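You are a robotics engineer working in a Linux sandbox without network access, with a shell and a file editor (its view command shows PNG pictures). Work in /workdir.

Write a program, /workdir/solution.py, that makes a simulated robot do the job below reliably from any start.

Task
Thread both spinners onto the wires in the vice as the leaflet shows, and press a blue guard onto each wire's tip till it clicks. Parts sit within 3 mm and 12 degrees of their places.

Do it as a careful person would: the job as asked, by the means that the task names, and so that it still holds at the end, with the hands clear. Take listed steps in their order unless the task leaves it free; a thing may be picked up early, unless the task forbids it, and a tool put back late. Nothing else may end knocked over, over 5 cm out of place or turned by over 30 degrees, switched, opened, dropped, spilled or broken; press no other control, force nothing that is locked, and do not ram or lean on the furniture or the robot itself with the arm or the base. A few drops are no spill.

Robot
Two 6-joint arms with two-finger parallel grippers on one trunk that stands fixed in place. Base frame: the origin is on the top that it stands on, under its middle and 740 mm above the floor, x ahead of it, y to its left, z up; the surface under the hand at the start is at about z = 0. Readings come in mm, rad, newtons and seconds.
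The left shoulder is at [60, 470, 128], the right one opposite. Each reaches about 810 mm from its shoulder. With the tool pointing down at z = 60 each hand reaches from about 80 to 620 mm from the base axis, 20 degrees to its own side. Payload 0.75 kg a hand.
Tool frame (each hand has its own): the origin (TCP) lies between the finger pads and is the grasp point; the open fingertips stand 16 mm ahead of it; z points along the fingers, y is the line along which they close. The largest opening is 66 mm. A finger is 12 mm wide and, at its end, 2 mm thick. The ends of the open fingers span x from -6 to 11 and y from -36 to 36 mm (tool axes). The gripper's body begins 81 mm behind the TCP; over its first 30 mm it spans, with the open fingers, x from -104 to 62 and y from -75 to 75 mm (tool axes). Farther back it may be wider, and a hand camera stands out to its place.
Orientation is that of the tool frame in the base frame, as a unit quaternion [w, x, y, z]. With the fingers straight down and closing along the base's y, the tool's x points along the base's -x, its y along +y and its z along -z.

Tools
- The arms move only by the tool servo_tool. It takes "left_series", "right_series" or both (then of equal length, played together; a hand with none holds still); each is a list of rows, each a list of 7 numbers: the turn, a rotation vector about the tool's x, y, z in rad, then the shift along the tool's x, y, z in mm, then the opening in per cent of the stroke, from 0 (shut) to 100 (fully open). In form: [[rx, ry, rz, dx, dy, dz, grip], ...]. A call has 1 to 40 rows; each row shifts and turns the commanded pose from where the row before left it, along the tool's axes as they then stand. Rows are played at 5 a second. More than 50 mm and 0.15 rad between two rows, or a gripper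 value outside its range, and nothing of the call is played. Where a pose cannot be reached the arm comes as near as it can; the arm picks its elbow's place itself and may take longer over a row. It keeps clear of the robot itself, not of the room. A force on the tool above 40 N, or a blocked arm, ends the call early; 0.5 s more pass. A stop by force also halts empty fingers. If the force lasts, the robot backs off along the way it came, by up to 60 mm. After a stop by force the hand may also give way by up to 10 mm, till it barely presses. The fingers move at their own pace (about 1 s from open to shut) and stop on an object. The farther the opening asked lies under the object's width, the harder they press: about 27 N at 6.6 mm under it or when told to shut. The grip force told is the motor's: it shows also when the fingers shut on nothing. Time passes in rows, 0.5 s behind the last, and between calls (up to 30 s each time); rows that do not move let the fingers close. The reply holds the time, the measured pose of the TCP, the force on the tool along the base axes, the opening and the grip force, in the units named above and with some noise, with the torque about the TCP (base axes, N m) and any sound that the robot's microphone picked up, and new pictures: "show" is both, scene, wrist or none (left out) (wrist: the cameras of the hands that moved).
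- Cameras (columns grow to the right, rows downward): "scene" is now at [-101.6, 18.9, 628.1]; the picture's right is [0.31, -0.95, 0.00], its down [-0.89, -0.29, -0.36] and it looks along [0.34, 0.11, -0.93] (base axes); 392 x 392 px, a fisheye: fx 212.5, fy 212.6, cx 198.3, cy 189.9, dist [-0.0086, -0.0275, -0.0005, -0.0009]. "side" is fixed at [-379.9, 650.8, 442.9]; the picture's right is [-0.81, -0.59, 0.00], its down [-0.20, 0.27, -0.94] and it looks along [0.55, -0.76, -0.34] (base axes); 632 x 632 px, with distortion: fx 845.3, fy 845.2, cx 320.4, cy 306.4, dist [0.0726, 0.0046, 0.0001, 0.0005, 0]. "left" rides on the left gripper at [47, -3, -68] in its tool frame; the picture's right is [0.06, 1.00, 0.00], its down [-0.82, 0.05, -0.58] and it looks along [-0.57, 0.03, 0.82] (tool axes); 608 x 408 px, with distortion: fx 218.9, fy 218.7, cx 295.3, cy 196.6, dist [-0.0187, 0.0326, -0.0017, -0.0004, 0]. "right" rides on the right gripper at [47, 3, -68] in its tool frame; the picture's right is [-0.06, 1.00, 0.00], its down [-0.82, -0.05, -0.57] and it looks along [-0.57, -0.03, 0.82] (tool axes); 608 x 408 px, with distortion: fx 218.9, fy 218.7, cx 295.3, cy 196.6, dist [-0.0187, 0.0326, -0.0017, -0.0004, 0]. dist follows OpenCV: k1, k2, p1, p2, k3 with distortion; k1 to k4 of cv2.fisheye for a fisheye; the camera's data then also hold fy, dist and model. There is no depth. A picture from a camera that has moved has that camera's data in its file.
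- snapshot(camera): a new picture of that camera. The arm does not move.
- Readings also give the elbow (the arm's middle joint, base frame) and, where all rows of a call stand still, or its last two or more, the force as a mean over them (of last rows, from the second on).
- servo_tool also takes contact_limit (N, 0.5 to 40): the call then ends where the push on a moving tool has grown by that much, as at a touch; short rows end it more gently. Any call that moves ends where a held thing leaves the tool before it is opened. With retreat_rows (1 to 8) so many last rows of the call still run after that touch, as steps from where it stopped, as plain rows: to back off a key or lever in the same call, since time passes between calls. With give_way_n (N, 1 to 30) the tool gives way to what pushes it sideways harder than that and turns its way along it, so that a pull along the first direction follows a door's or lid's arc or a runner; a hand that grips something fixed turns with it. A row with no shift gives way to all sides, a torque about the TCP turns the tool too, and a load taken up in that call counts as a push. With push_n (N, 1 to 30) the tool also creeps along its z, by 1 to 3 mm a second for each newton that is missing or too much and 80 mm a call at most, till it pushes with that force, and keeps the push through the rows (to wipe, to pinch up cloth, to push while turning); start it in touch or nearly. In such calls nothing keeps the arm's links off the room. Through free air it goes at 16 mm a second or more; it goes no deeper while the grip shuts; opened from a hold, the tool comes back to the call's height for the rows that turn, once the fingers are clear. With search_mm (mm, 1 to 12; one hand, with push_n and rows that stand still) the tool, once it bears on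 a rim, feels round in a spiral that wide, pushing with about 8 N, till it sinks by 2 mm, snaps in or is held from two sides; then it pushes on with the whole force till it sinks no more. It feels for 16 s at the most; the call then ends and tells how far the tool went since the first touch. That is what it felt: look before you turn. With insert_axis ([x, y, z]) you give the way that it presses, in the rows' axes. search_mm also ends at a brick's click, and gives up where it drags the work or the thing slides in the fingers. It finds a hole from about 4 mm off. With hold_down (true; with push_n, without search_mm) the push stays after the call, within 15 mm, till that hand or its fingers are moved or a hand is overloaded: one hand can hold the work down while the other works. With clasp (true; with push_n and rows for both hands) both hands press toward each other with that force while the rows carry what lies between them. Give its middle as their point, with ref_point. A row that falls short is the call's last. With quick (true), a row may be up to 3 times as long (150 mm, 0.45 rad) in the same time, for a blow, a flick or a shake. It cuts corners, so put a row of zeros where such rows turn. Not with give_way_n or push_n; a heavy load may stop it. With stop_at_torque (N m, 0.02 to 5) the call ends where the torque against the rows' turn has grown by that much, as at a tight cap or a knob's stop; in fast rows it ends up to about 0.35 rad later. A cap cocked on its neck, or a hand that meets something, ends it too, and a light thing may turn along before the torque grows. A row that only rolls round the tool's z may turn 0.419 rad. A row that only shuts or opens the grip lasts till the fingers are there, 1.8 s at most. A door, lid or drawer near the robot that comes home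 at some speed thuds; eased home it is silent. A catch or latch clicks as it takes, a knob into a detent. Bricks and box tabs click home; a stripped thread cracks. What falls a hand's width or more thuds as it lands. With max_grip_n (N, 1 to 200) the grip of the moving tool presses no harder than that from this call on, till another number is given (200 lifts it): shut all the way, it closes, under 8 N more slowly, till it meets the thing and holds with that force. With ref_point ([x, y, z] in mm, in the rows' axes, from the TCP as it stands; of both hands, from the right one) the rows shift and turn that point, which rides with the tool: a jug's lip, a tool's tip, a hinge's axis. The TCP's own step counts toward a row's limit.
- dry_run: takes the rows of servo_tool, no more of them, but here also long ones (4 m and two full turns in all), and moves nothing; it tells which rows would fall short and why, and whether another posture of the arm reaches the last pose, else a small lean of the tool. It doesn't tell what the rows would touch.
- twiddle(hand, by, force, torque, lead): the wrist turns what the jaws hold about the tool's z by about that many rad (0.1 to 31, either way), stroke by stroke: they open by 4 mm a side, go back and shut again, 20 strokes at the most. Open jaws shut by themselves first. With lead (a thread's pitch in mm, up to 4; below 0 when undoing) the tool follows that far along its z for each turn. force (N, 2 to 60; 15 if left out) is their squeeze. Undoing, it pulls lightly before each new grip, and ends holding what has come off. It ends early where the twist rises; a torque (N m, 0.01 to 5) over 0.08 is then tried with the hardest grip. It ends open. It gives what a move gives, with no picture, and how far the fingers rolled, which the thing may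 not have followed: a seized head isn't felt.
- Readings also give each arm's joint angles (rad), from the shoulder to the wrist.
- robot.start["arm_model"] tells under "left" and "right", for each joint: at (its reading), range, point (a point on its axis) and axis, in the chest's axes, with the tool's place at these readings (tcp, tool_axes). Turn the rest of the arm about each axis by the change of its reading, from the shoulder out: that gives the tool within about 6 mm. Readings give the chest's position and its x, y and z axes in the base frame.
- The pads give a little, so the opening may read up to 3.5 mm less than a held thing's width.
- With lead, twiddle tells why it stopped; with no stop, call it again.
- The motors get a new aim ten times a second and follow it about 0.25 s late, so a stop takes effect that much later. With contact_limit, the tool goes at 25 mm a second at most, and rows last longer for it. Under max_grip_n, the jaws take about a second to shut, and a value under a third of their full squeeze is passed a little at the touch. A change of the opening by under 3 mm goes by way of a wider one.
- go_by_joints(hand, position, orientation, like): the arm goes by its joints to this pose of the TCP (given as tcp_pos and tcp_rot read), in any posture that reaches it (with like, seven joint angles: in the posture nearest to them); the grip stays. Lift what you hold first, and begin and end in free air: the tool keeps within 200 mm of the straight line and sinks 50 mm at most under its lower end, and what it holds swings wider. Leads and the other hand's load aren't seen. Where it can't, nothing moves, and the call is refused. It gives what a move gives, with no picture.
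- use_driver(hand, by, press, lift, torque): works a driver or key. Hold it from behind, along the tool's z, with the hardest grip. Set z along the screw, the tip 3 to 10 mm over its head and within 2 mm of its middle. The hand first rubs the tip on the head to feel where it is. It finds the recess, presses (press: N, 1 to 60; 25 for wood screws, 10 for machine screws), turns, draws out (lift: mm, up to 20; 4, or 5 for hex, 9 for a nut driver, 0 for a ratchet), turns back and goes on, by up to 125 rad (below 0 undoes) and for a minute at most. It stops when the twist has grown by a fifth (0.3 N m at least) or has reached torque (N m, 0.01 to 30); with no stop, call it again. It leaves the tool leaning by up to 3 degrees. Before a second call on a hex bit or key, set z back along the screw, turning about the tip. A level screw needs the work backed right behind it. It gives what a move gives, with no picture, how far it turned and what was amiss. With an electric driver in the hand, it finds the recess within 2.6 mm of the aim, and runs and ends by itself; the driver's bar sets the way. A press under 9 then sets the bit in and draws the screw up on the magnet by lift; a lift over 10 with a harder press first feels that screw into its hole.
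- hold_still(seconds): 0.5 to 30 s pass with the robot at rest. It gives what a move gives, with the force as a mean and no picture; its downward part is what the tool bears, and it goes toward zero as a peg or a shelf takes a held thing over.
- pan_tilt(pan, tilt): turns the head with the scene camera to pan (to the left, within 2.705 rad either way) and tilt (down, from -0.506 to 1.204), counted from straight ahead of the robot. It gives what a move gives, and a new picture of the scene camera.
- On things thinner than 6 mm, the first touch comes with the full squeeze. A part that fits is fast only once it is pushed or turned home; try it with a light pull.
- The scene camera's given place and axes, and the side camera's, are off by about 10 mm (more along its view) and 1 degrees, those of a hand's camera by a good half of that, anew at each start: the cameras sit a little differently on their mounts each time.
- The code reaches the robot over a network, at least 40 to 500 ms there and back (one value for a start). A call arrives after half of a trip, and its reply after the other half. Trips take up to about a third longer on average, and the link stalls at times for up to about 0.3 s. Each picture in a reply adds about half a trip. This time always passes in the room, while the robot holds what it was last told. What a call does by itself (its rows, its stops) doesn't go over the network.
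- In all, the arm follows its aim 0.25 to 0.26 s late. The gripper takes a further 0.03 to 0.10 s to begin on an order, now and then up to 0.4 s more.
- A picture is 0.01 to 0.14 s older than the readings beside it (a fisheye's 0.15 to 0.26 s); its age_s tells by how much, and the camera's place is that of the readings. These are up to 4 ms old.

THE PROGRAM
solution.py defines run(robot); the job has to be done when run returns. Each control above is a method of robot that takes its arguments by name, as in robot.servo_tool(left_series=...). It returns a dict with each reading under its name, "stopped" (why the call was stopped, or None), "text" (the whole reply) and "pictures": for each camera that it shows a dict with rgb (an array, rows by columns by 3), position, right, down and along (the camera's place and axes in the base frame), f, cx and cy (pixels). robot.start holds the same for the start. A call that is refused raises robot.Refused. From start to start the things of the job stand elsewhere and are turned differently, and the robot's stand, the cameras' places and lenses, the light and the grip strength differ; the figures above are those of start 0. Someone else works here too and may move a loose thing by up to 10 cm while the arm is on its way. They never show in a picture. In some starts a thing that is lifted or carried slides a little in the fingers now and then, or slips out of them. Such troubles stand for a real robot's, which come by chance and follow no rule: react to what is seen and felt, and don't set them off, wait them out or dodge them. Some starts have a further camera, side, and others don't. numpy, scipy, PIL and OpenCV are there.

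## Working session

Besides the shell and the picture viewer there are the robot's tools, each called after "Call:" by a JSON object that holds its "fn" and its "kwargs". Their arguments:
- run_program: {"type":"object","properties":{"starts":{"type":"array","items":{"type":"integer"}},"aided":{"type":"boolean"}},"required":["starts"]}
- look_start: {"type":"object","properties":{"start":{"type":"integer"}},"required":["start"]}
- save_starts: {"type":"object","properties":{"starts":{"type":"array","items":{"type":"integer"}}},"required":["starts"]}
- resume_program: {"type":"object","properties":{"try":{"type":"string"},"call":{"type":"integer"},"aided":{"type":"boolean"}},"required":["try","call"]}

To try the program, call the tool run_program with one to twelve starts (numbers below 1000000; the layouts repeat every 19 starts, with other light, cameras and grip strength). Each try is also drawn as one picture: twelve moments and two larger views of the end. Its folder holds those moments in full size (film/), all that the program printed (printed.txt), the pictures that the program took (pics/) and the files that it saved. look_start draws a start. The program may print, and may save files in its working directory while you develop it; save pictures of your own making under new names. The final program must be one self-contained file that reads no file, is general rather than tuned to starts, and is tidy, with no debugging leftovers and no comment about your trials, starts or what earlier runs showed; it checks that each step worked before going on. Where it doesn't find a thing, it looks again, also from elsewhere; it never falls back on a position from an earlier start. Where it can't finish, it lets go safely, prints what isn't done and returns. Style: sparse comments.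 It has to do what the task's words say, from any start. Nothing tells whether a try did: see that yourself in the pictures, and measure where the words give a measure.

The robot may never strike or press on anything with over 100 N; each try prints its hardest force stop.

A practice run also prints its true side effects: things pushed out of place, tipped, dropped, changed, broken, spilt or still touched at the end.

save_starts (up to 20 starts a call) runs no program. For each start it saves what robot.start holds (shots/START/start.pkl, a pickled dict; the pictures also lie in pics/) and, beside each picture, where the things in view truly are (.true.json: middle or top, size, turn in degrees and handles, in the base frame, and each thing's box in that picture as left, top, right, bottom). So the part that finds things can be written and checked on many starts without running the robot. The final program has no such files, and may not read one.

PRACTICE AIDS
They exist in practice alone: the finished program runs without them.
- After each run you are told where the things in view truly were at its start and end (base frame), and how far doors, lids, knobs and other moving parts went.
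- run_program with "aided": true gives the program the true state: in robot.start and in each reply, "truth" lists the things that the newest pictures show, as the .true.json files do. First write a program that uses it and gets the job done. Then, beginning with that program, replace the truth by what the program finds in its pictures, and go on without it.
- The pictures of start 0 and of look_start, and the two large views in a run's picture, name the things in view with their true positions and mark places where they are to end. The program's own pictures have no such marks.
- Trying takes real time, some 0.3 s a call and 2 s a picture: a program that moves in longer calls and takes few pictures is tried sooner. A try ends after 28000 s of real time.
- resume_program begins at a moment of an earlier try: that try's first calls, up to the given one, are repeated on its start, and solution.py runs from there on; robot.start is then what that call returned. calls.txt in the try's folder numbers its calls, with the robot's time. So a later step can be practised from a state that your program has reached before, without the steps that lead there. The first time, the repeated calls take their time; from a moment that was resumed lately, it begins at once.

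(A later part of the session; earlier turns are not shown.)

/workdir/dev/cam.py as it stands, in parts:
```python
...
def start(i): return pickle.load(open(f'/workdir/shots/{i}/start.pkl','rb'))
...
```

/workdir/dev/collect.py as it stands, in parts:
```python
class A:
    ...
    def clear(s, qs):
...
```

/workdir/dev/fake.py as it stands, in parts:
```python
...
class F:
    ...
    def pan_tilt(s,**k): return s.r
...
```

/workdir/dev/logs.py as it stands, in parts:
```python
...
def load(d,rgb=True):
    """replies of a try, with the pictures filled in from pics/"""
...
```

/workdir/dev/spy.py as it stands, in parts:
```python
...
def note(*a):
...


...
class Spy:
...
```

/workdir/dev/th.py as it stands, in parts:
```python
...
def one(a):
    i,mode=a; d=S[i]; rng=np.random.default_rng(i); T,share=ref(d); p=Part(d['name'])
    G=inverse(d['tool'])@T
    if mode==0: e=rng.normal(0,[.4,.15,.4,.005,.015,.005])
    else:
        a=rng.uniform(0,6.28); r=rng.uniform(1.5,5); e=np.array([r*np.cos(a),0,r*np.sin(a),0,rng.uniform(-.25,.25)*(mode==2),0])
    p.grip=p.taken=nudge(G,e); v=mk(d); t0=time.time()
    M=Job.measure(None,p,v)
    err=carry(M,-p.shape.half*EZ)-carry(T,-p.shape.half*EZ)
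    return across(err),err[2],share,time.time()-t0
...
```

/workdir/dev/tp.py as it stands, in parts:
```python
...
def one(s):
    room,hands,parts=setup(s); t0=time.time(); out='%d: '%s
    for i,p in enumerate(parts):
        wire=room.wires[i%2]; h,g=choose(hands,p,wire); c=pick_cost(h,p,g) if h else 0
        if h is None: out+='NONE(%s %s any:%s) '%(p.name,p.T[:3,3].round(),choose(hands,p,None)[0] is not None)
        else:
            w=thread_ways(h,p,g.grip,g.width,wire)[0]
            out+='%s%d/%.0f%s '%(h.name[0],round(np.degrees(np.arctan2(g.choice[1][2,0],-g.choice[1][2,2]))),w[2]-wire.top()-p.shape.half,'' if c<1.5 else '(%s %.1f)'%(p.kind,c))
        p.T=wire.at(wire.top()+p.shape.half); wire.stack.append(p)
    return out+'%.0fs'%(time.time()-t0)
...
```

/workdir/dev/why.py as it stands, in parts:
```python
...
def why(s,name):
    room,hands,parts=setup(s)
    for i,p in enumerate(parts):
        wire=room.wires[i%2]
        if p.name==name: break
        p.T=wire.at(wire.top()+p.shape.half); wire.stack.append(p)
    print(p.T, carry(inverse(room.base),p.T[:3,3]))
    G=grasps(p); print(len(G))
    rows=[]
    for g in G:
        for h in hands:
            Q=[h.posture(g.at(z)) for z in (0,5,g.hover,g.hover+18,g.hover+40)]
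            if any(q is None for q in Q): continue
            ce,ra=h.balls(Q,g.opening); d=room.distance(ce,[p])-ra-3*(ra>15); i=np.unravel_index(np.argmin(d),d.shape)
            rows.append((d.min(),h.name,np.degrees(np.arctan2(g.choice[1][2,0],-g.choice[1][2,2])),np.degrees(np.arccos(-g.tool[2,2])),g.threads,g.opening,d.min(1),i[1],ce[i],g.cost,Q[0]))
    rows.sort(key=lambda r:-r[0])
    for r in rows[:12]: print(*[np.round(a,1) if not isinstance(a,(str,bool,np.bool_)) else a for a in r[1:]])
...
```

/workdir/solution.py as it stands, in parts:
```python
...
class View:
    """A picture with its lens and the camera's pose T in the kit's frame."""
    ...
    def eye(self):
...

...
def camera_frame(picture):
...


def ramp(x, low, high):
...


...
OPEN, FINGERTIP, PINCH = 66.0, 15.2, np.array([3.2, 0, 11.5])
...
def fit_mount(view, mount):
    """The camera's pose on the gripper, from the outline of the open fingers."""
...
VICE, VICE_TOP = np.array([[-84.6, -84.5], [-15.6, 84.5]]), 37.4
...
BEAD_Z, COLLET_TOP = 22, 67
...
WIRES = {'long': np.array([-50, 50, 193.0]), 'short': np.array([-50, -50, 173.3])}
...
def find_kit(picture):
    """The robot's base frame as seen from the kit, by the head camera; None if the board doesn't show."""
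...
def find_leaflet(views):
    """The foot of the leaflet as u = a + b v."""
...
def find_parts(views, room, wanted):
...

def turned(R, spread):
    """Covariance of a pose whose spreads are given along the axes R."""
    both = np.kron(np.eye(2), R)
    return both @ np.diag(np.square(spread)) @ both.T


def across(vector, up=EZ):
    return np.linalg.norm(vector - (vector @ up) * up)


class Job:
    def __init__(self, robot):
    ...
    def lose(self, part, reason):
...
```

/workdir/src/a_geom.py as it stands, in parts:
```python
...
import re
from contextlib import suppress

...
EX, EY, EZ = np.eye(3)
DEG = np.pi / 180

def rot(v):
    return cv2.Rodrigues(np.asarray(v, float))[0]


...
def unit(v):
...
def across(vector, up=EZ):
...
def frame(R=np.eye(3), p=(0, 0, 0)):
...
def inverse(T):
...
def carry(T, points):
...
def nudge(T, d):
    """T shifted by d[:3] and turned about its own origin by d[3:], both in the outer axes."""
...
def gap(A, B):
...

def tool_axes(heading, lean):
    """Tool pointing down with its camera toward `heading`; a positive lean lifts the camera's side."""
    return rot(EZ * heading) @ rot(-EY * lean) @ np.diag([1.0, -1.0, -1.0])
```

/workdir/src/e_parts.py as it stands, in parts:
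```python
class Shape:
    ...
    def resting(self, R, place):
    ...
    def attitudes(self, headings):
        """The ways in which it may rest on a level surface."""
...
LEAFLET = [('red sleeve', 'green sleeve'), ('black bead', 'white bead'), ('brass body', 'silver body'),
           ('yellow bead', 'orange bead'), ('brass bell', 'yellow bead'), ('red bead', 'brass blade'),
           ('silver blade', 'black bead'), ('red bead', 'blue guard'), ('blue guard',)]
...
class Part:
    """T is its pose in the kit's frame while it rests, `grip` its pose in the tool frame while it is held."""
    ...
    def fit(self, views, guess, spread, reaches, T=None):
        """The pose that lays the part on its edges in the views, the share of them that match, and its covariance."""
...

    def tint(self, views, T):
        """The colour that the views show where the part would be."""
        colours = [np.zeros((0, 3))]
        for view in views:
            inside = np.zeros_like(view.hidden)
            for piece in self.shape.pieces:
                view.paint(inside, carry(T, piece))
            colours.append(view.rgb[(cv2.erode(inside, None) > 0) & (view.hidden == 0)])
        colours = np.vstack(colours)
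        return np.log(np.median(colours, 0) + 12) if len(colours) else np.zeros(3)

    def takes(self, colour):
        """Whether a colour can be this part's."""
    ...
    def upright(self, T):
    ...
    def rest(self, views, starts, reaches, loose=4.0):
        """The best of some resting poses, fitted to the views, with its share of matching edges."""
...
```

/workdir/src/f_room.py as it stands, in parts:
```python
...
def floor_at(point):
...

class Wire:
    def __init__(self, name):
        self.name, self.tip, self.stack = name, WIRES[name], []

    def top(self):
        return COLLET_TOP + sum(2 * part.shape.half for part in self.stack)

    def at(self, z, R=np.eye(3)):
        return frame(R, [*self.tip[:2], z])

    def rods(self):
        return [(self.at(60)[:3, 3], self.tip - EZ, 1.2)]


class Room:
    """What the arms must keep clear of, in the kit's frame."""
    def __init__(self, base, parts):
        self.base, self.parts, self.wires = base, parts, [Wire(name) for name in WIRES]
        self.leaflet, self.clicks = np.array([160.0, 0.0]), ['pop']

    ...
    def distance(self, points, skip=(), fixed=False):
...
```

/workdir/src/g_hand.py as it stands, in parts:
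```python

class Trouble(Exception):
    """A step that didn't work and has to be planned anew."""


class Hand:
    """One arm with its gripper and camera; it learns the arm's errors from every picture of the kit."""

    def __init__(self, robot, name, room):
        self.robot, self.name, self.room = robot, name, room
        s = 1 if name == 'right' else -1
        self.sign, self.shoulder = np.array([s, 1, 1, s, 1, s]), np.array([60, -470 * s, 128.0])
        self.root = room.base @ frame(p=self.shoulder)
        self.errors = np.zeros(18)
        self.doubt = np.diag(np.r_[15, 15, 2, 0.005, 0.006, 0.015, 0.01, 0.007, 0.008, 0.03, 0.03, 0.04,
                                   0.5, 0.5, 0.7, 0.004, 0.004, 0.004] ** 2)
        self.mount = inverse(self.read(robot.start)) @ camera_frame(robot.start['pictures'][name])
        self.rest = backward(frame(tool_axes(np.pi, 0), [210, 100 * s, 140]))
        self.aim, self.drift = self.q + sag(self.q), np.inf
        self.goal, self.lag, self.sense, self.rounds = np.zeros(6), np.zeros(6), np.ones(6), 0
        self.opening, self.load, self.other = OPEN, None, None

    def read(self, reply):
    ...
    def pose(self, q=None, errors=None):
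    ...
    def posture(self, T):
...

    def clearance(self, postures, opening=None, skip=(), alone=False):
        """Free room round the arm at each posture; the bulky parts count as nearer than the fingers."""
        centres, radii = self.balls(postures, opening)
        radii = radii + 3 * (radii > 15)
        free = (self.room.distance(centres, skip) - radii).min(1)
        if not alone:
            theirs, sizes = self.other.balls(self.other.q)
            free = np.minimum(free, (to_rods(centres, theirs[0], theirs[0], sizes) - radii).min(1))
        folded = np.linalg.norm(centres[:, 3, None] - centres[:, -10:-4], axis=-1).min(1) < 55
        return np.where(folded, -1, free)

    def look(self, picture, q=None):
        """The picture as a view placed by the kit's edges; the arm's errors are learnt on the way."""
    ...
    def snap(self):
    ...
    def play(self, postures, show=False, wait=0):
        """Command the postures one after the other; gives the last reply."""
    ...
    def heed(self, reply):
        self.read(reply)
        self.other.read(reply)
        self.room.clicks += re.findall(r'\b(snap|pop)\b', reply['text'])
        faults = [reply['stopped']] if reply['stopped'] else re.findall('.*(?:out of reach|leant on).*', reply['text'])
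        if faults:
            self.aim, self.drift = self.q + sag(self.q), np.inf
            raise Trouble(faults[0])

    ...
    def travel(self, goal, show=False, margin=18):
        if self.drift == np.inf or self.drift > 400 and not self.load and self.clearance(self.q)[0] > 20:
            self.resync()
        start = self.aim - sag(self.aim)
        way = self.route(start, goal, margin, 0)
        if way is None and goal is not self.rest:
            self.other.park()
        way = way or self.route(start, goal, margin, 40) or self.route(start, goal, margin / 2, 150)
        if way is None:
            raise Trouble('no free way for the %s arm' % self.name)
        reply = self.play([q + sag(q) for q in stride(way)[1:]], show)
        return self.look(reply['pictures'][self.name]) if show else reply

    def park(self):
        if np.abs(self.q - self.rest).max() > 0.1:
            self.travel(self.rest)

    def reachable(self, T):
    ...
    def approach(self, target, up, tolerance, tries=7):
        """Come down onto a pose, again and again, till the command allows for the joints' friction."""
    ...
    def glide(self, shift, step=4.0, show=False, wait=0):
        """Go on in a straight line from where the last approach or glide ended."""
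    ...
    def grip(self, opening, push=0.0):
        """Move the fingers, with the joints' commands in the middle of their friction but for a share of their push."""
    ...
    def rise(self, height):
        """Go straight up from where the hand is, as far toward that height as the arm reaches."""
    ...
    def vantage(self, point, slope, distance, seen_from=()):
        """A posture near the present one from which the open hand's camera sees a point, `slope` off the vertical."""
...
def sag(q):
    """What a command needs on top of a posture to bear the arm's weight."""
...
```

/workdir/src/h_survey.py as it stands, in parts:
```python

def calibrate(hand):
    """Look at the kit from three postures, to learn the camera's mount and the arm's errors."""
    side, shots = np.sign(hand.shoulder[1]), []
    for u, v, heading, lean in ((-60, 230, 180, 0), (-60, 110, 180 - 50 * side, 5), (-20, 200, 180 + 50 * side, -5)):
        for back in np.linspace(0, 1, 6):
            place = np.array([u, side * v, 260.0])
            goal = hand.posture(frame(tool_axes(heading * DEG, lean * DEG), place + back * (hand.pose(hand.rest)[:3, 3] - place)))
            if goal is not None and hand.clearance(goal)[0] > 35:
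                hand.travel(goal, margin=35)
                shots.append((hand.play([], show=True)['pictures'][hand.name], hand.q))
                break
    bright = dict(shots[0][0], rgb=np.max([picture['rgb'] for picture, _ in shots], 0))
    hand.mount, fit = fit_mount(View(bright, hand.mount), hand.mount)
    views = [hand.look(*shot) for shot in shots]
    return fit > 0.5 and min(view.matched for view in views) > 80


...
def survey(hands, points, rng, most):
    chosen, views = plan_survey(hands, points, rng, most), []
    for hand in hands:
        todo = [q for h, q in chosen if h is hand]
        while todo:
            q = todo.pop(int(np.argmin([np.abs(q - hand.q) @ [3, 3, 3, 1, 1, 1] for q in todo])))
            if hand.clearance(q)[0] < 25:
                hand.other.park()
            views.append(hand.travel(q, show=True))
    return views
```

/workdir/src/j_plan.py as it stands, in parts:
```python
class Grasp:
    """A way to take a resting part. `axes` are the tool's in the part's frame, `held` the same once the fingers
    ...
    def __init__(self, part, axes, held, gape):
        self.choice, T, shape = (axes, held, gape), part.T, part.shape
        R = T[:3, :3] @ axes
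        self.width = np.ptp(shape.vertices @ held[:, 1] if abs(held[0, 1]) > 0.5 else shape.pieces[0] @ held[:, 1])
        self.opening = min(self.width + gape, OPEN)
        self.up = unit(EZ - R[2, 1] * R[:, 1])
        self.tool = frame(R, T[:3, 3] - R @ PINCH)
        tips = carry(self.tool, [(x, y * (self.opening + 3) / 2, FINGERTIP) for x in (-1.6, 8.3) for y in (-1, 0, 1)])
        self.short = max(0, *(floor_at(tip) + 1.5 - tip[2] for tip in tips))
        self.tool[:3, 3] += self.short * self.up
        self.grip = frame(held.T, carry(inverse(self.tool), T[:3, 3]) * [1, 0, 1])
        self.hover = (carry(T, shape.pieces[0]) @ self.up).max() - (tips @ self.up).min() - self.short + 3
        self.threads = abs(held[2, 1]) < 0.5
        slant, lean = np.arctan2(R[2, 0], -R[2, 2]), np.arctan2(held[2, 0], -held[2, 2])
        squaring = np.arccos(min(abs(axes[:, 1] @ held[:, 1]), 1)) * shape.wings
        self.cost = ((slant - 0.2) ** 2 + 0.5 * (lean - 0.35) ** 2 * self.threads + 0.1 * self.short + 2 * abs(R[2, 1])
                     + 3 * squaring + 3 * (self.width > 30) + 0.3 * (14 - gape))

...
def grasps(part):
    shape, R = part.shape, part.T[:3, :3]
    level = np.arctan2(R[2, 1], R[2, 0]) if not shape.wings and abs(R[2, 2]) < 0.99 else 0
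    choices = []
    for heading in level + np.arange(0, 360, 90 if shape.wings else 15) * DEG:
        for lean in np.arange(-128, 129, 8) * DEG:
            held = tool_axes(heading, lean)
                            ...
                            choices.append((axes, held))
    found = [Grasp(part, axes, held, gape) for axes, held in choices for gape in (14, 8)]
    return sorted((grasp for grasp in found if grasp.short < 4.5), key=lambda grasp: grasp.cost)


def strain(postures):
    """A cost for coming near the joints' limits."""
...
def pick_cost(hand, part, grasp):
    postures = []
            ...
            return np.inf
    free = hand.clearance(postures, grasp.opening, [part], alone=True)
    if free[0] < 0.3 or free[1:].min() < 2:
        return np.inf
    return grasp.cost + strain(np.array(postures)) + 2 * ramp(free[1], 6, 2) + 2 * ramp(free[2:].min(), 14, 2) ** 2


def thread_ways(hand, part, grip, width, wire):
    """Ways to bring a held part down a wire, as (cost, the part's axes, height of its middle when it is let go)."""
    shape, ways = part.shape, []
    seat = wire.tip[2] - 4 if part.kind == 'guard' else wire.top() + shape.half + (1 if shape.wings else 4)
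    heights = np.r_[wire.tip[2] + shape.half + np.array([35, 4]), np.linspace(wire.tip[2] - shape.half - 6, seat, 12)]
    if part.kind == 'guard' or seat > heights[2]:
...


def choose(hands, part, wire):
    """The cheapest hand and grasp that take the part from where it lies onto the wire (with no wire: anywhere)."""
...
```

```bash
cd /workdir; export OMP_NUM_THREADS=1 OPENBLAS_NUM_THREADS=1; cat > src/k_job.py <<'E'


class Job:
    def __init__(self, robot):
        self.robot, self.rng = robot, np.random.default_rng(0)
        self.steps = [[Part(name) for name in step] for step in LEAFLET]
        self.parts = [part for step in self.steps for part in step]
        self.room, self.hands = None, []

    def prepare(self):
        """Find the kit, calibrate both hands on it and take stock of the parts."""
        for pan, tilt in ((0, 1.15), (-0.3, 1.0), (0.3, 1.0), (0, 0.85)):
            base = find_kit(self.robot.pan_tilt(pan=pan, tilt=tilt)['pictures']['scene'])
            if base is not None:
                break
        else:
            raise Trouble('the board with the vice is not in sight')
        self.room = Room(base, self.parts)
        self.hands = [Hand(self.robot, name, self.room) for name in ('right', 'left')]
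        self.hands[0].other, self.hands[1].other = self.hands[::-1]
        for hand in self.hands:
            hand.park()
        for hand in self.hands:
            if not any(calibrate(hand, shift) for shift in (0, 40, -40)):
                raise Trouble('the %s camera cannot make out the kit' % hand.name)
        bases = [nudge(hand.root, hand.errors[:6]) @ frame(p=-hand.shoulder) for hand in self.hands]
        self.room.base = nudge(bases[0], gap(bases[1], bases[0]) / 2)
        views = self.look_over(np.array([20, 0, 0]), [200, 385], 18)
        leaflet = find_leaflet(views)
        if leaflet is not None:
            self.room.leaflet = leaflet - [2, 0]
        self.identify(views)

    def look_over(self, middle, extent, most):
        u, v = np.mgrid[-1:1:17j, -1:1:33j].reshape(2, -1)
        points = np.array([[*p, floor_at(p) + 8] for p in middle[:2] + np.c_[u, v] * extent])
        points = points[(points[:, 0] > -250) & (points[:, 0] < 225) & (abs(points[:, 1]) < 450)]
        return survey(self.hands, points, self.rng, most)

    def identify(self, views):
        find_parts(views, self.room, [part for part in self.parts if part.T is None])
        note('found', [(p.name, None if p.T is None else p.T[:3, 3].round()) for p in self.parts if p.T is None or p.views and p.views[0] in views])

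    def search(self, part):
        """Look for a part where it was last, then farther afield."""
        for middle, extent, most in ((part.last_seen, [120, 120], 6), (np.zeros(3), [230, 440], 22)):
            self.identify(self.look_over(middle, extent, most))
            if part.T is not None:
                return
        raise Trouble('the %s is nowhere to be seen' % part.name)

    def close_ups(self, point, slope, distance, count, views=()):
        """Pictures of a point from different sides, taken one at a time by whichever hand is nearer."""
        eyes = [view.eye for view in views]
        for _ in range(count):
            for hand in sorted(self.hands, key=lambda hand: np.linalg.norm(hand.pose()[:3, 3] - point)):
                q = hand.vantage(point, slope, distance, eyes)
                if q is not None:
                    hand.opening = OPEN
                    view = hand.travel(q, show=True)
                    eyes.append(view.eye)
                    yield view
                    break

    def inspect(self, part, views):
        """Make sure how a loose part rests, from close pictures."""
        shape, before = part.shape, part.T
        plain = views and part.upright(before) and part.kind != 'bead' and part.colour != 'silver'
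        views = [*views, *self.close_ups(before[:3, 3], 0.6, 150, 0 if plain else 3 - len(views), views)]
        headings = [heading_of(before)] if shape.wings else np.arange(6) * np.pi / 6
        starts = [before] + [shape.resting(R, before[:3, 3]) for R in shape.attitudes(headings)]
        part.T, share = part.rest((views + part.views)[:4], starts, (8, 4, 3, 3), 2)
        part.views, part.inspected = views + part.views, True
        note('inspect', part.name, share, gap(part.T, before))
        if share < 0.25:
            part.lose('is no longer where it was')
        return plain and part.upright(part.T) and before[2, 2] * part.T[2, 2] > 0

    def plan(self, part, wire):
        """A hand and a grasp that suit the wire, or else at least serve to move the part."""
        hand, grasp = choose(self.hands, part, wire)
        if hand is None and not part.inspected:
            self.inspect(part, [])
            hand, grasp = choose(self.hands, part, wire)
        if hand is None:
            hand, grasp = choose(self.hands, part, None)
        if hand is None:
            part.lose('cannot be taken as it lies')
        note('PICK', part.name, hand.name, 'lean', np.degrees(np.arctan2(grasp.choice[1][2, 0], -grasp.choice[1][2, 2])), 'cost', grasp.cost, grasp.opening, grasp.short, grasp.threads)
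        return hand, grasp

    def hover(self, hand, grasp):
        hand.other.park()
        hand.opening = grasp.opening
        return hand.travel(hand.reachable(grasp.at(grasp.hover + 40)), show=True)

    def take(self, hand, part, grasp, view):
        """Come down round a resting part and shut the fingers on it; gives its pose in the tool frame."""
        seen = part.recheck(view, 2)
        for _ in range(4):
            part.T = seen
            grasp = Grasp(part, *grasp.choice)
            hand.approach(view.slack @ grasp.at(grasp.hover), grasp.up, min(1.2, (grasp.opening - grasp.width) / 9))
            view = hand.snap()
            seen = part.recheck(view, 1.5)
            miss = (seen - part.T + grasp.tool - view.tool)[:3, 3]
            if across(miss, grasp.up) < 1.8:
                break
        else:
            raise Trouble('the fingers did not come over the %s' % part.name)
        hand.glide((miss @ grasp.up) * grasp.up, wait=1)
        note('down', miss, gap(inverse(view.slack) @ hand.pose(), grasp.tool))
        hand.grip(0)
        note('shut', hand.width, grasp.width, gap(inverse(view.slack) @ hand.pose(), grasp.tool))
        if not -4 < hand.width - grasp.width < 2:
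            hand.grip(grasp.opening)
            part.lose('was not caught by the fingers')
        return frame(grasp.grip[:3, :3], carry(inverse(hand.pose()) @ view.slack, seen[:3, 3]) * [1, 0, 1])

    def pick(self, part, wire):
        """Lift the part in the way that suits the wire; gives the hand that holds it."""
        hand, grasp = self.plan(part, wire)
        view = self.hover(hand, grasp)
        if not (part.on_peg or part.inspected):
            before = part.T
            part.recheck(view, 2)
            if self.inspect(part, [view]):
                part.T = before
            else:
                hand, grasp = self.plan(part, wire)
                view = self.hover(hand, grasp)
        part.grip = part.taken = self.take(hand, part, grasp, view)
        part.lay, part.T, part.on_peg, part.inspected, hand.load = part.T[:3, :3], None, False, False, part
        hand.glide(grasp.up * 14, 3)
        hand.glide(grasp.up * (grasp.hover + 16), 10)
        return hand

    def sink(self, hand, part, distance, step):
        reply = hand.glide(-distance * EZ, step, show=True)
        note('  force', reply[hand.name + '_wrist_force'])
        return part.in_hand(hand.look(reply['pictures'][hand.name]))

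    def enter(self, hand, part, wire, R):
        """Bring the held part's hole over the tip and a little way onto the wire; gives its pose."""
        half, tip = part.shape.half, wire.tip[2]
        view = hand.travel(hand.reachable(wire.at(tip + half + 35, R) @ inverse(part.grip)), show=True)
        part.in_hand(view)
        for attempt in range(7):
            hand.approach(view.slack @ wire.at(tip + half + 5.5, R) @ inverse(part.grip), EZ, 0.6)
            view = hand.snap()
            miss = carry(part.in_hand(view), -half * EZ) - wire.tip
            note('over tip', miss)
            if across(miss) < 0.8 + 0.15 * attempt:
                break
        else:
            raise Trouble('the %s did not come over the tip' % part.name)
        for depth in (miss[2] + 6, 4):
            T = self.sink(hand, part, max(depth, 2), 2)
            miss = carry(T, -half * EZ) - wire.tip
            note('entered', miss)
            if across(miss) > 2.5:
                break
            if miss[2] < -2.5:
                return T
        raise Trouble('the %s missed the wire' % part.name)

    def lower(self, hand, part, wire, T, low):
        for _ in range(3):
            if T[2, 3] - low > 2.5:
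                T = self.sink(hand, part, T[2, 3] - low, 5)
                note('low', T[:3, 3] - wire.at(low)[:3, 3])
                if across(T[:3, 3] - wire.tip) > 3.5:
                    raise Trouble('the %s is beside the wire' % part.name)
        if T[2, 3] > wire.tip[2]:
            raise Trouble('the %s sticks at the tip' % part.name)

    def press(self, hand, part):
        for _ in range(20):
            if self.room.clicked():
                return
            reply = hand.glide(-2.5 * EZ, 1.3)
            note('PRESS', hand.pose(hand.goal)[:3, 3] - hand.pose()[:3, 3], carry(hand.pose(), part.grip[:3, 3]), reply[hand.name + '_wrist_force'], hand.width)
            if reply[hand.name + '_wrist_force'][2] > 26 and not self.room.clicked():
                break
        raise Trouble('the %s did not click' % part.name)

    def let_go(self, hand, part, wire, push=0.0):
        hand.grip(min(hand.width + 14, OPEN), push)
        hand.load, part.T, part.grip, part.last_seen = None, None, None, wire.tip
        hand.rise(wire.tip[2] + 45)

    def thread(self, hand, part, wire, R, low):
        self.room.sounds.clear()
        T = self.enter(hand, part, wire, R)
        if part.kind == 'guard':
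            self.press(hand, part)
        else:
            self.lower(hand, part, wire, T, low)
        self.let_go(hand, part, wire, 0.4 * (part.kind == 'guard'))

    def on_wire(self, part, wire, least=0.4):
        """The part's pose if close pictures show it in its place on the wire, else None."""
        seat = wire.seat(part)
        for view in self.close_ups(wire.at(seat)[:3, 3], 0.7, 165, 3):
            yaws = np.arange(0, 180, 18) * DEG if part.shape.wings else [0]
            T, share, _ = max((part.fit([view], wire.at(seat, rot(EZ * yaw)), [0.7, 0.7, 1.5, 0.05, 0.05, 0.2], (6, 4, 3))
                               for yaw in yaws), key=lambda found: found[1])
            note('on wire', part.name, share, T[:3, 3] - wire.at(seat)[:3, 3], np.degrees(heading_of(T)), part.takes(part.tint([view], T)))
            if share > least and np.linalg.norm(T[:3, 3] - wire.at(seat)[:3, 3]) < 3.5:
                return wire.at(seat, rot(EZ * heading_of(T)))
        return None

    def straighten(self, part, wire):
        """Turn a blade on its wire till it lies along the vice."""
        for _ in range(4):
            part.T = self.on_wire(part, wire, 0.3)
            if part.T is None:
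                raise Trouble('the %s does not show on its wire' % part.name)
            if abs(askew(part.T)) < 7 * DEG:
                return
            with self.retrying():
                turn, (hand, grasp) = -askew(part.T), choose(self.hands, part, None)
                if hand is None:
                    part.lose('cannot be reached on its wire')
                view = self.hover(hand, grasp)
                self.take(hand, part, grasp, view)
                axis, held = view.slack @ wire.at(0), hand.pose()
                postures = [hand.reachable(axis @ frame(rot(EZ * t)) @ inverse(axis) @ held) for t in np.linspace(0, turn, 9)]
                hand.play([q + sag(q) for q in postures], wait=1)
                self.let_go(hand, part, wire)
        raise Trouble('the %s does not lie along the vice' % part.name)

    def set_down(self, hand, part):
        """Lay the held part on a free patch, upright if the grip allows it."""
        options = []
        for u, v in np.mgrid[-140:150:18, -280:281:20].reshape(2, -1).T:
            patch = np.array([[u + a, v + b, 0.0] for a in (-35, 0, 35) for b in (-35, 0, 35)])
            if len({floor_at(p) for p in patch}) == 1 and floor_at(patch[4]) < VICE_TOP:
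                room = self.room.distance(patch + (floor_at(patch[4]) + 12) * EZ).min()
                options.append((np.hypot(u - 55, v) / 200 + ramp(room, 12, 0) * 3 + self.rng.uniform(0, 0.3), patch[4]))
        for R in [np.eye(3)] * int(part.grip[2, 2] < -0.6) + [part.lay]:
            for _, place in sorted(options, key=lambda option: option[0])[:25]:
                for yaw in self.rng.permutation(12) * np.pi / 6:
                    T = part.shape.resting(rot(EZ * yaw) @ R, place)
                    tools = [frame(p=height * EZ) @ T @ inverse(part.grip) for height in (1.5, 14, 32, 50)]
                    postures = [hand.posture(tool) for tool in tools]
                    if all(q is not None for q in postures) and np.all(
                            hand.clearance(postures, min(hand.width + 12, OPEN), alone=True) > [-1, 8, 10, 12]):
                        note('SET DOWN', part.name, T[:3, 3], T[2, 2])
                        view = hand.travel(postures[3], show=True)
                        hand.approach(view.slack @ tools[1], EZ, 2)
                        hand.glide((carry(view.slack, tools[0][:3, 3]) - hand.pose()[:3, 3]) * EZ - EZ, 3, wait=1)
                        hand.grip(min(hand.width + 12, OPEN))
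                        hand.load, part.grip, part.T, part.views, part.last_seen = None, None, T, [], T[:3, 3]
                        return hand.rise(70)
        raise Trouble('there is no free place for the %s' % part.name)

    def recover(self):
        """After a trouble: note what has left the fingers, and lift the hands clear."""
        for hand in self.hands:
            with suppress(Trouble):
                place = hand.pose()[:3, 3]
                if hand.opening == 0:
                    hand.play([], wait=3)
                if hand.load and hand.width < 3:
                    hand.load.grip, hand.load.last_seen, hand.load = None, place, None
                if hand.opening == 0 and not hand.load:
                    hand.grip(min(hand.width + 24, OPEN))
                hand.rise(245 if min(across(place - wire.tip) for wire in self.room.wires) < 40 and place[2] > 60 else 75)

    @contextmanager
    def retrying(self):
        try:
            yield
        except (Trouble, self.robot.Refused) as trouble:
            print('Trying again:', trouble)
            note('TROUBLE', trouble)
            self.recover()

    def fit_on(self, part, wire):
        misses, least = 0, 0.4
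        for _ in range(16):
            with self.retrying():
                hand = next((hand for hand in self.hands if hand.load is part), None)
                if hand is None and part.T is None and across(part.last_seen - wire.tip) < 30:
                    part.T = self.on_wire(part, wire, least)
                    part.inspected = part.T is not None
                    if part.inspected and (part.kind != 'guard' or self.room.clicked()):
                        return wire.stack.append(part)
                if hand is None and part.T is None:
                    least = 0.28
                    self.search(part)
                if hand is None:
                    hand, misses, least = self.pick(part, wire), 0, 0.4
                ways = thread_ways(hand, part, part.grip, hand.width, wire)
                if ways and misses < 3:
                    misses += 1
                    self.thread(hand, part, wire, *ways[min(3 * (misses - 1), len(ways) - 1) * (misses > 2)][1:])
                else:
                    self.set_down(hand, part)
        raise Trouble('the %s could not be put on the %s wire' % (part.name, wire.name))

    def work(self):
        self.prepare()
        for step in self.steps:
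            for part, wire in zip(step, self.room.wires):
                self.fit_on(part, wire)
                if part.shape.wings and abs(askew(part.T)) > 7 * DEG:
                    self.straighten(part, wire)
        for wire in self.room.wires:
            self.straighten(next(part for part in wire.stack if part.shape.wings), wire)

    def withdraw(self):
        """Put down whatever is still held and take the hands away."""
        for hand in self.hands:
            for _ in range(3):
                with self.retrying():
                    if hand.load:
                        self.set_down(hand, hand.load)
                    hand.park()

    def missing(self):
        done = [part for wire in (self.room.wires if self.room else []) for part in wire.stack]
        return ['%s on the %s wire' % (part.name, name) for step in self.steps for part, name in zip(step, WIRES) if part not in done]
E
cat > src/l_run.py <<'E'


def run(robot):
    job = Job(robot)
    try:
        job.work()
        print('Both spinners are threaded and their guards have clicked home.')
    except (Trouble, robot.Refused) as trouble:
        print('Stopped: %s. Not done: %s.' % (trouble, ', '.join(job.missing()) or 'the last check of the blades'))
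    finally:
        job.withdraw()
E
cat > dev/x3.py <<'E'


plain_run = run


def run(robot):
    import traceback
    try:
        plain_run(Spy(robot))
        note('END')
    except Exception:
        note('CRASH', traceback.format_exc())
        print(traceback.format_exc()[-600:])
E
python3 - <<'E'
from dev.ed import sub
sub('a_geom.py',"from contextlib import suppress","from contextlib import contextmanager, suppress")
sub('a_geom.py',"def tool_axes(",'''def turned(R, spread):
    """Covariance of a pose whose spreads are given along the axes R."""
    both = np.kron(np.eye(2), R)
    return both @ np.diag(np.square(spread)) @ both.T


def heading_of(T):
    return np.arctan2(T[1, 0], T[0, 0])


def tool_axes(''')
sub('a_geom.py',"def rot(v):",'''class Trouble(Exception):
    """A step that didn't work and has to be planned anew."""


def rot(v):''')
f='g_hand.py'
sub(f,'''class Trouble(Exception):
    """A step that didn't work and has to be planned anew."""


''','')
sub(f,"self.room.clicks += ","self.room.sounds += ")
sub(f,"""        self.errors = np.zeros(18)
        self.doubt = np.diag(np.r_[15, 15, 2, 0.005, 0.006, 0.015, 0.01, 0.007, 0.008, 0.03, 0.03, 0.04,
                                   0.5, 0.5, 0.7, 0.004, 0.004, 0.004] ** 2)
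        self.mount = inverse(self.read(robot.start)) @ camera_frame(robot.start['pictures'][name])
""","""        self.errors, self.doubt = np.zeros(18), DOUBT
        self.mount = self.given_mount = inverse(self.read(robot.start)) @ camera_frame(robot.start['pictures'][name])
""")
sub(f,"class Hand:","""# Errors of an arm: the pose of its base, the zeros of its joints, the pose of its tool.
DOUBT = np.diag(np.r_[15, 15, 2, 0.005, 0.006, 0.015, 0.01, 0.007, 0.008, 0.03, 0.03, 0.04,
                      0.5, 0.5, 0.7, 0.004, 0.004, 0.004] ** 2)


class Hand:""")
sub(f,'''skip=(), alone=False):
        """Free room round the arm at each posture; the bulky parts count as nearer than the fingers."""''','''skip=(), alone=False, pad=3):
        """Free room round the arm at each posture; all that is bulkier than the fingers is padded."""''')
sub(f,"radii = radii + 3 * (radii > 15)","radii = radii + pad * (radii > 15)")
sub(f,"""        if way is None and goal is not self.rest:
            self.other.park()
""","""        if goal is not self.rest and (way is None or self.clearance(goal)[0] < margin) and self.other.park():
            way = None
""")
sub(f,"""        if np.abs(self.q - self.rest).max() > 0.1:
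            self.travel(self.rest)
""","""        return np.abs(self.q - self.rest).max() > 0.1 and self.travel(self.rest)
""")
f='f_room.py'
sub(f,"self.leaflet, self.clicks = np.array([160.0, 0.0]), ['pop']","""self.leaflet, self.sounds = np.array([160.0, 0.0]), []

    def clicked(self):
        \"\"\"A guard snaps as it takes and pops as it is pulled off.\"\"\"
        return self.sounds[-1:] == ['snap']""")
sub(f,'''    def top(self):
        return COLLET_TOP + sum(2 * part.shape.half for part in self.stack)
''','''    def seat(self, part):
        """The height of the part's middle when it is in its place."""
        below = self.stack[:self.stack.index(part)] if part in self.stack else self.stack
        return self.tip[2] if part.kind == 'guard' else COLLET_TOP + sum(2 * p.shape.half for p in below) + part.shape.half
''')
sub(f,"class Wire:",'''def askew(T):
    """How far a blade is turned from lying along the vice."""
    return heading_of(T) % np.pi - np.pi / 2


class Wire:''')
f='e_parts.py'
sub(f,"    def tint(self",'''    def lose(self, reason):
        self.T, self.grip, self.on_peg = None, None, False
        raise Trouble('the %s %s' % (self.name, reason))

    def recheck(self, view, loose):
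        """The pose of the resting part as this picture has it."""
        T, share, _ = self.fit([view], self.T, [loose, loose, 0.3, 0.01, 0.01, 0.02], (10, 6, 4, 3))
        note('recheck', self.name, share, gap(T, self.T), int(view.matched))
        if share < 0.28:
            self.lose('is no longer where it was')
        return T

    def in_hand(self, view):
        """The pose of the held part from the holder's picture, allowing for a slide between the pads."""
        view.hidden[:] = 0
        expected, closing = view.tool @ self.taken, view.tool[:3, 1]
        side = unit(np.cross(closing, expected[:3, 3] - view.eye))
        axes = np.c_[side, closing, np.cross(side, closing)]
        T, share, _ = self.fit([view], expected, turned(axes, [0.6, 0.3, 0.6, 0.02, 0.04, 0.02]), (4, 4, 3))
        note('held', self.name, share, gap(inverse(view.tool) @ T, self.taken), int(view.matched))
        loose = turned(axes, [3, 0.4, 2, 0.03, 0.12, 0.03])
        slid, better, _ = max((self.fit([view], expected, loose, (8, 4, 4, 3), frame(p=shift * side) @ expected)
                               for shift in (0, -3, 3, -6, 6)), key=lambda found: found[1])
        if better > share + 0.1:
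            note('  SLID', better, gap(inverse(view.tool) @ slid, self.taken))
            T, self.taken = slid, inverse(view.tool) @ slid
        self.grip = inverse(view.tool) @ T
        return T

    def tint(self''')
f='h_survey.py'
sub(f,"def calibrate(hand):","def calibrate(hand, shift):")
sub(f,"    side, shots = np.sign(hand.shoulder[1]), []\n","    side, shots = np.sign(hand.shoulder[1]), []\n    hand.errors, hand.doubt = np.zeros(18), DOUBT\n")
sub(f,"place = np.array([u, side * v, 260.0])","place = np.array([u + shift, side * v, 260.0])")
sub(f,"fit_mount(View(bright, hand.mount), hand.mount)","fit_mount(View(bright, hand.given_mount), hand.given_mount)")
sub(f,"    return fit > 0.5 and","    note('calibrated', hand.name, fit, [int(v.matched) for v in views])\n    return fit > 0.5 and")
sub(f,"""        todo = [q for h, q in chosen if h is hand]
""","""        todo, hand.opening = [q for h, q in chosen if h is hand], OPEN
""")
sub(f,"""            if hand.clearance(q)[0] < 25:
                hand.other.park()
            views.append(hand.travel(q, show=True))
""","""            with suppress(Trouble):
                views.append(hand.travel(q, show=True))
""")
f='j_plan.py'
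sub(f,"self.threads = abs(held[2, 1]) < 0.5","self.threads = abs(held[2, 1]) < 0.1")
sub(f,"    found = [Grasp(part","""    if not shape.wings and abs(R[2, 2]) < 0.99:
        for heading in np.arctan2(R[1, 2], R[0, 2]) + np.arange(90, 450, 15 if part.kind == 'bead' else 180) * DEG:
            choices += [(R.T @ tool_axes(heading, lean),) * 2 for lean in np.arange(-40, 41, 10) * DEG]
    found = [Grasp(part""")
sub(f,"""    free = hand.clearance(postures, grasp.opening, [part], alone=True)
    if free[0] < 0.3 or free[1:].min() < 2:
        return np.inf
    return grasp.cost + strain(np.array(postures)) + 2 * ramp(free[1], 6, 2) + 2 * ramp(free[2:].min(), 14, 2) ** 2
""","""    bare = hand.clearance(postures, grasp.opening, [part], alone=True, pad=-3)
    if bare[0] < 0.3 or bare[1:].min() < 2:
        return np.inf
    free = hand.clearance(postures, grasp.opening, [part], alone=True)
    tight = 2 * ramp(free[1], 6, 2) + 2 * ramp(free[2:].min(), 14, 2) ** 2 + 0.6 * max(-free.min(), 0)
    return grasp.cost + strain(np.array(postures)) + tight
""")
sub(f,"""    seat = wire.tip[2] - 4 if part.kind == 'guard' else wire.top() + shape.half + (1 if shape.wings else 4)
""","""    if abs(grip[1, 2]) > 0.2:
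        return ways
    seat = wire.seat(part) + {'guard': -2, 'blade': 1}.get(part.kind, 4)
""")
E
sed -i 's/wire.top()+p.shape.half/wire.seat(p)/g; s/w\[2\]-wire.top()-p.shape.half/w[2]-wire.seat(p)/' dev/tp.py dev/why.py; sed -i 's/M=Job.measure(None,p,v)/M=p.in_hand(v)/' dev/th.py
grep -h -E 'calibr' runs/013*/notes.txt | head -3; dev/build.sh dev/spy.py dev/x3.py; python3 -m pyflakes solution.py 2>/dev/null | head; time python3 -m dev.tp 0 3 9 18 1 16
```

```text
0: r16/31 r24/18 l16/20 r16/4 r16/4 r16/4 l16/4 l24/4 r16/4 r8/4 l16/4 NONE(brass blade [ 115. -140.    6.] any:True) r0/1 l24/4 l16/4 l24/-2 l8/-2 14s
3: l16/31 r24/18 l16/20 r16/4 r16/4 r16/4 l16/4 l24/4 r96/8(bell 5.3) r8/4 l16/4 r8/1 r0/1 l24/4 l16/4 r16/-2 r16/-2 14s
9: r64/4 r24/18 l16/20 r24/10 r16/4 l72/4(body 6.4) l16/4 r40/4 r16/4 r32/4 l16/4 r16/1 r16/1 l32/4 l16/4 r16/-2 r56/-2(guard 1.6) 13s
18: r16/31 r24/18 l16/20 r16/4 r16/4 r16/4 l16/4 l24/4 r24/4 r16/4 l16/4 NONE(brass blade [ -30. -324.    7.] any:True) r0/1 l24/4 l16/4 r16/-2 r0/-2 13s
1: l16/31 r24/18 l16/20 r16/4 r16/4 r16/4 l16/4 l24/4 r16/4 r8/4 l16/4 r8/1(blade 2.6) r0/1 l24/4 l16/4 r16/-2 l16/-2 13s
16: r16/31 r24/18 l16/20 r16/4 r16/4 r16/4 l16/4 l24/4 r16/4 r8/4 l16/4 r32/1(blade 3.5) r0/1 l24/4 l16/4 r16/-2 l24/-2 13s
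real	0m41.436s
user	1m17.521s
sys	0m2.467s
```

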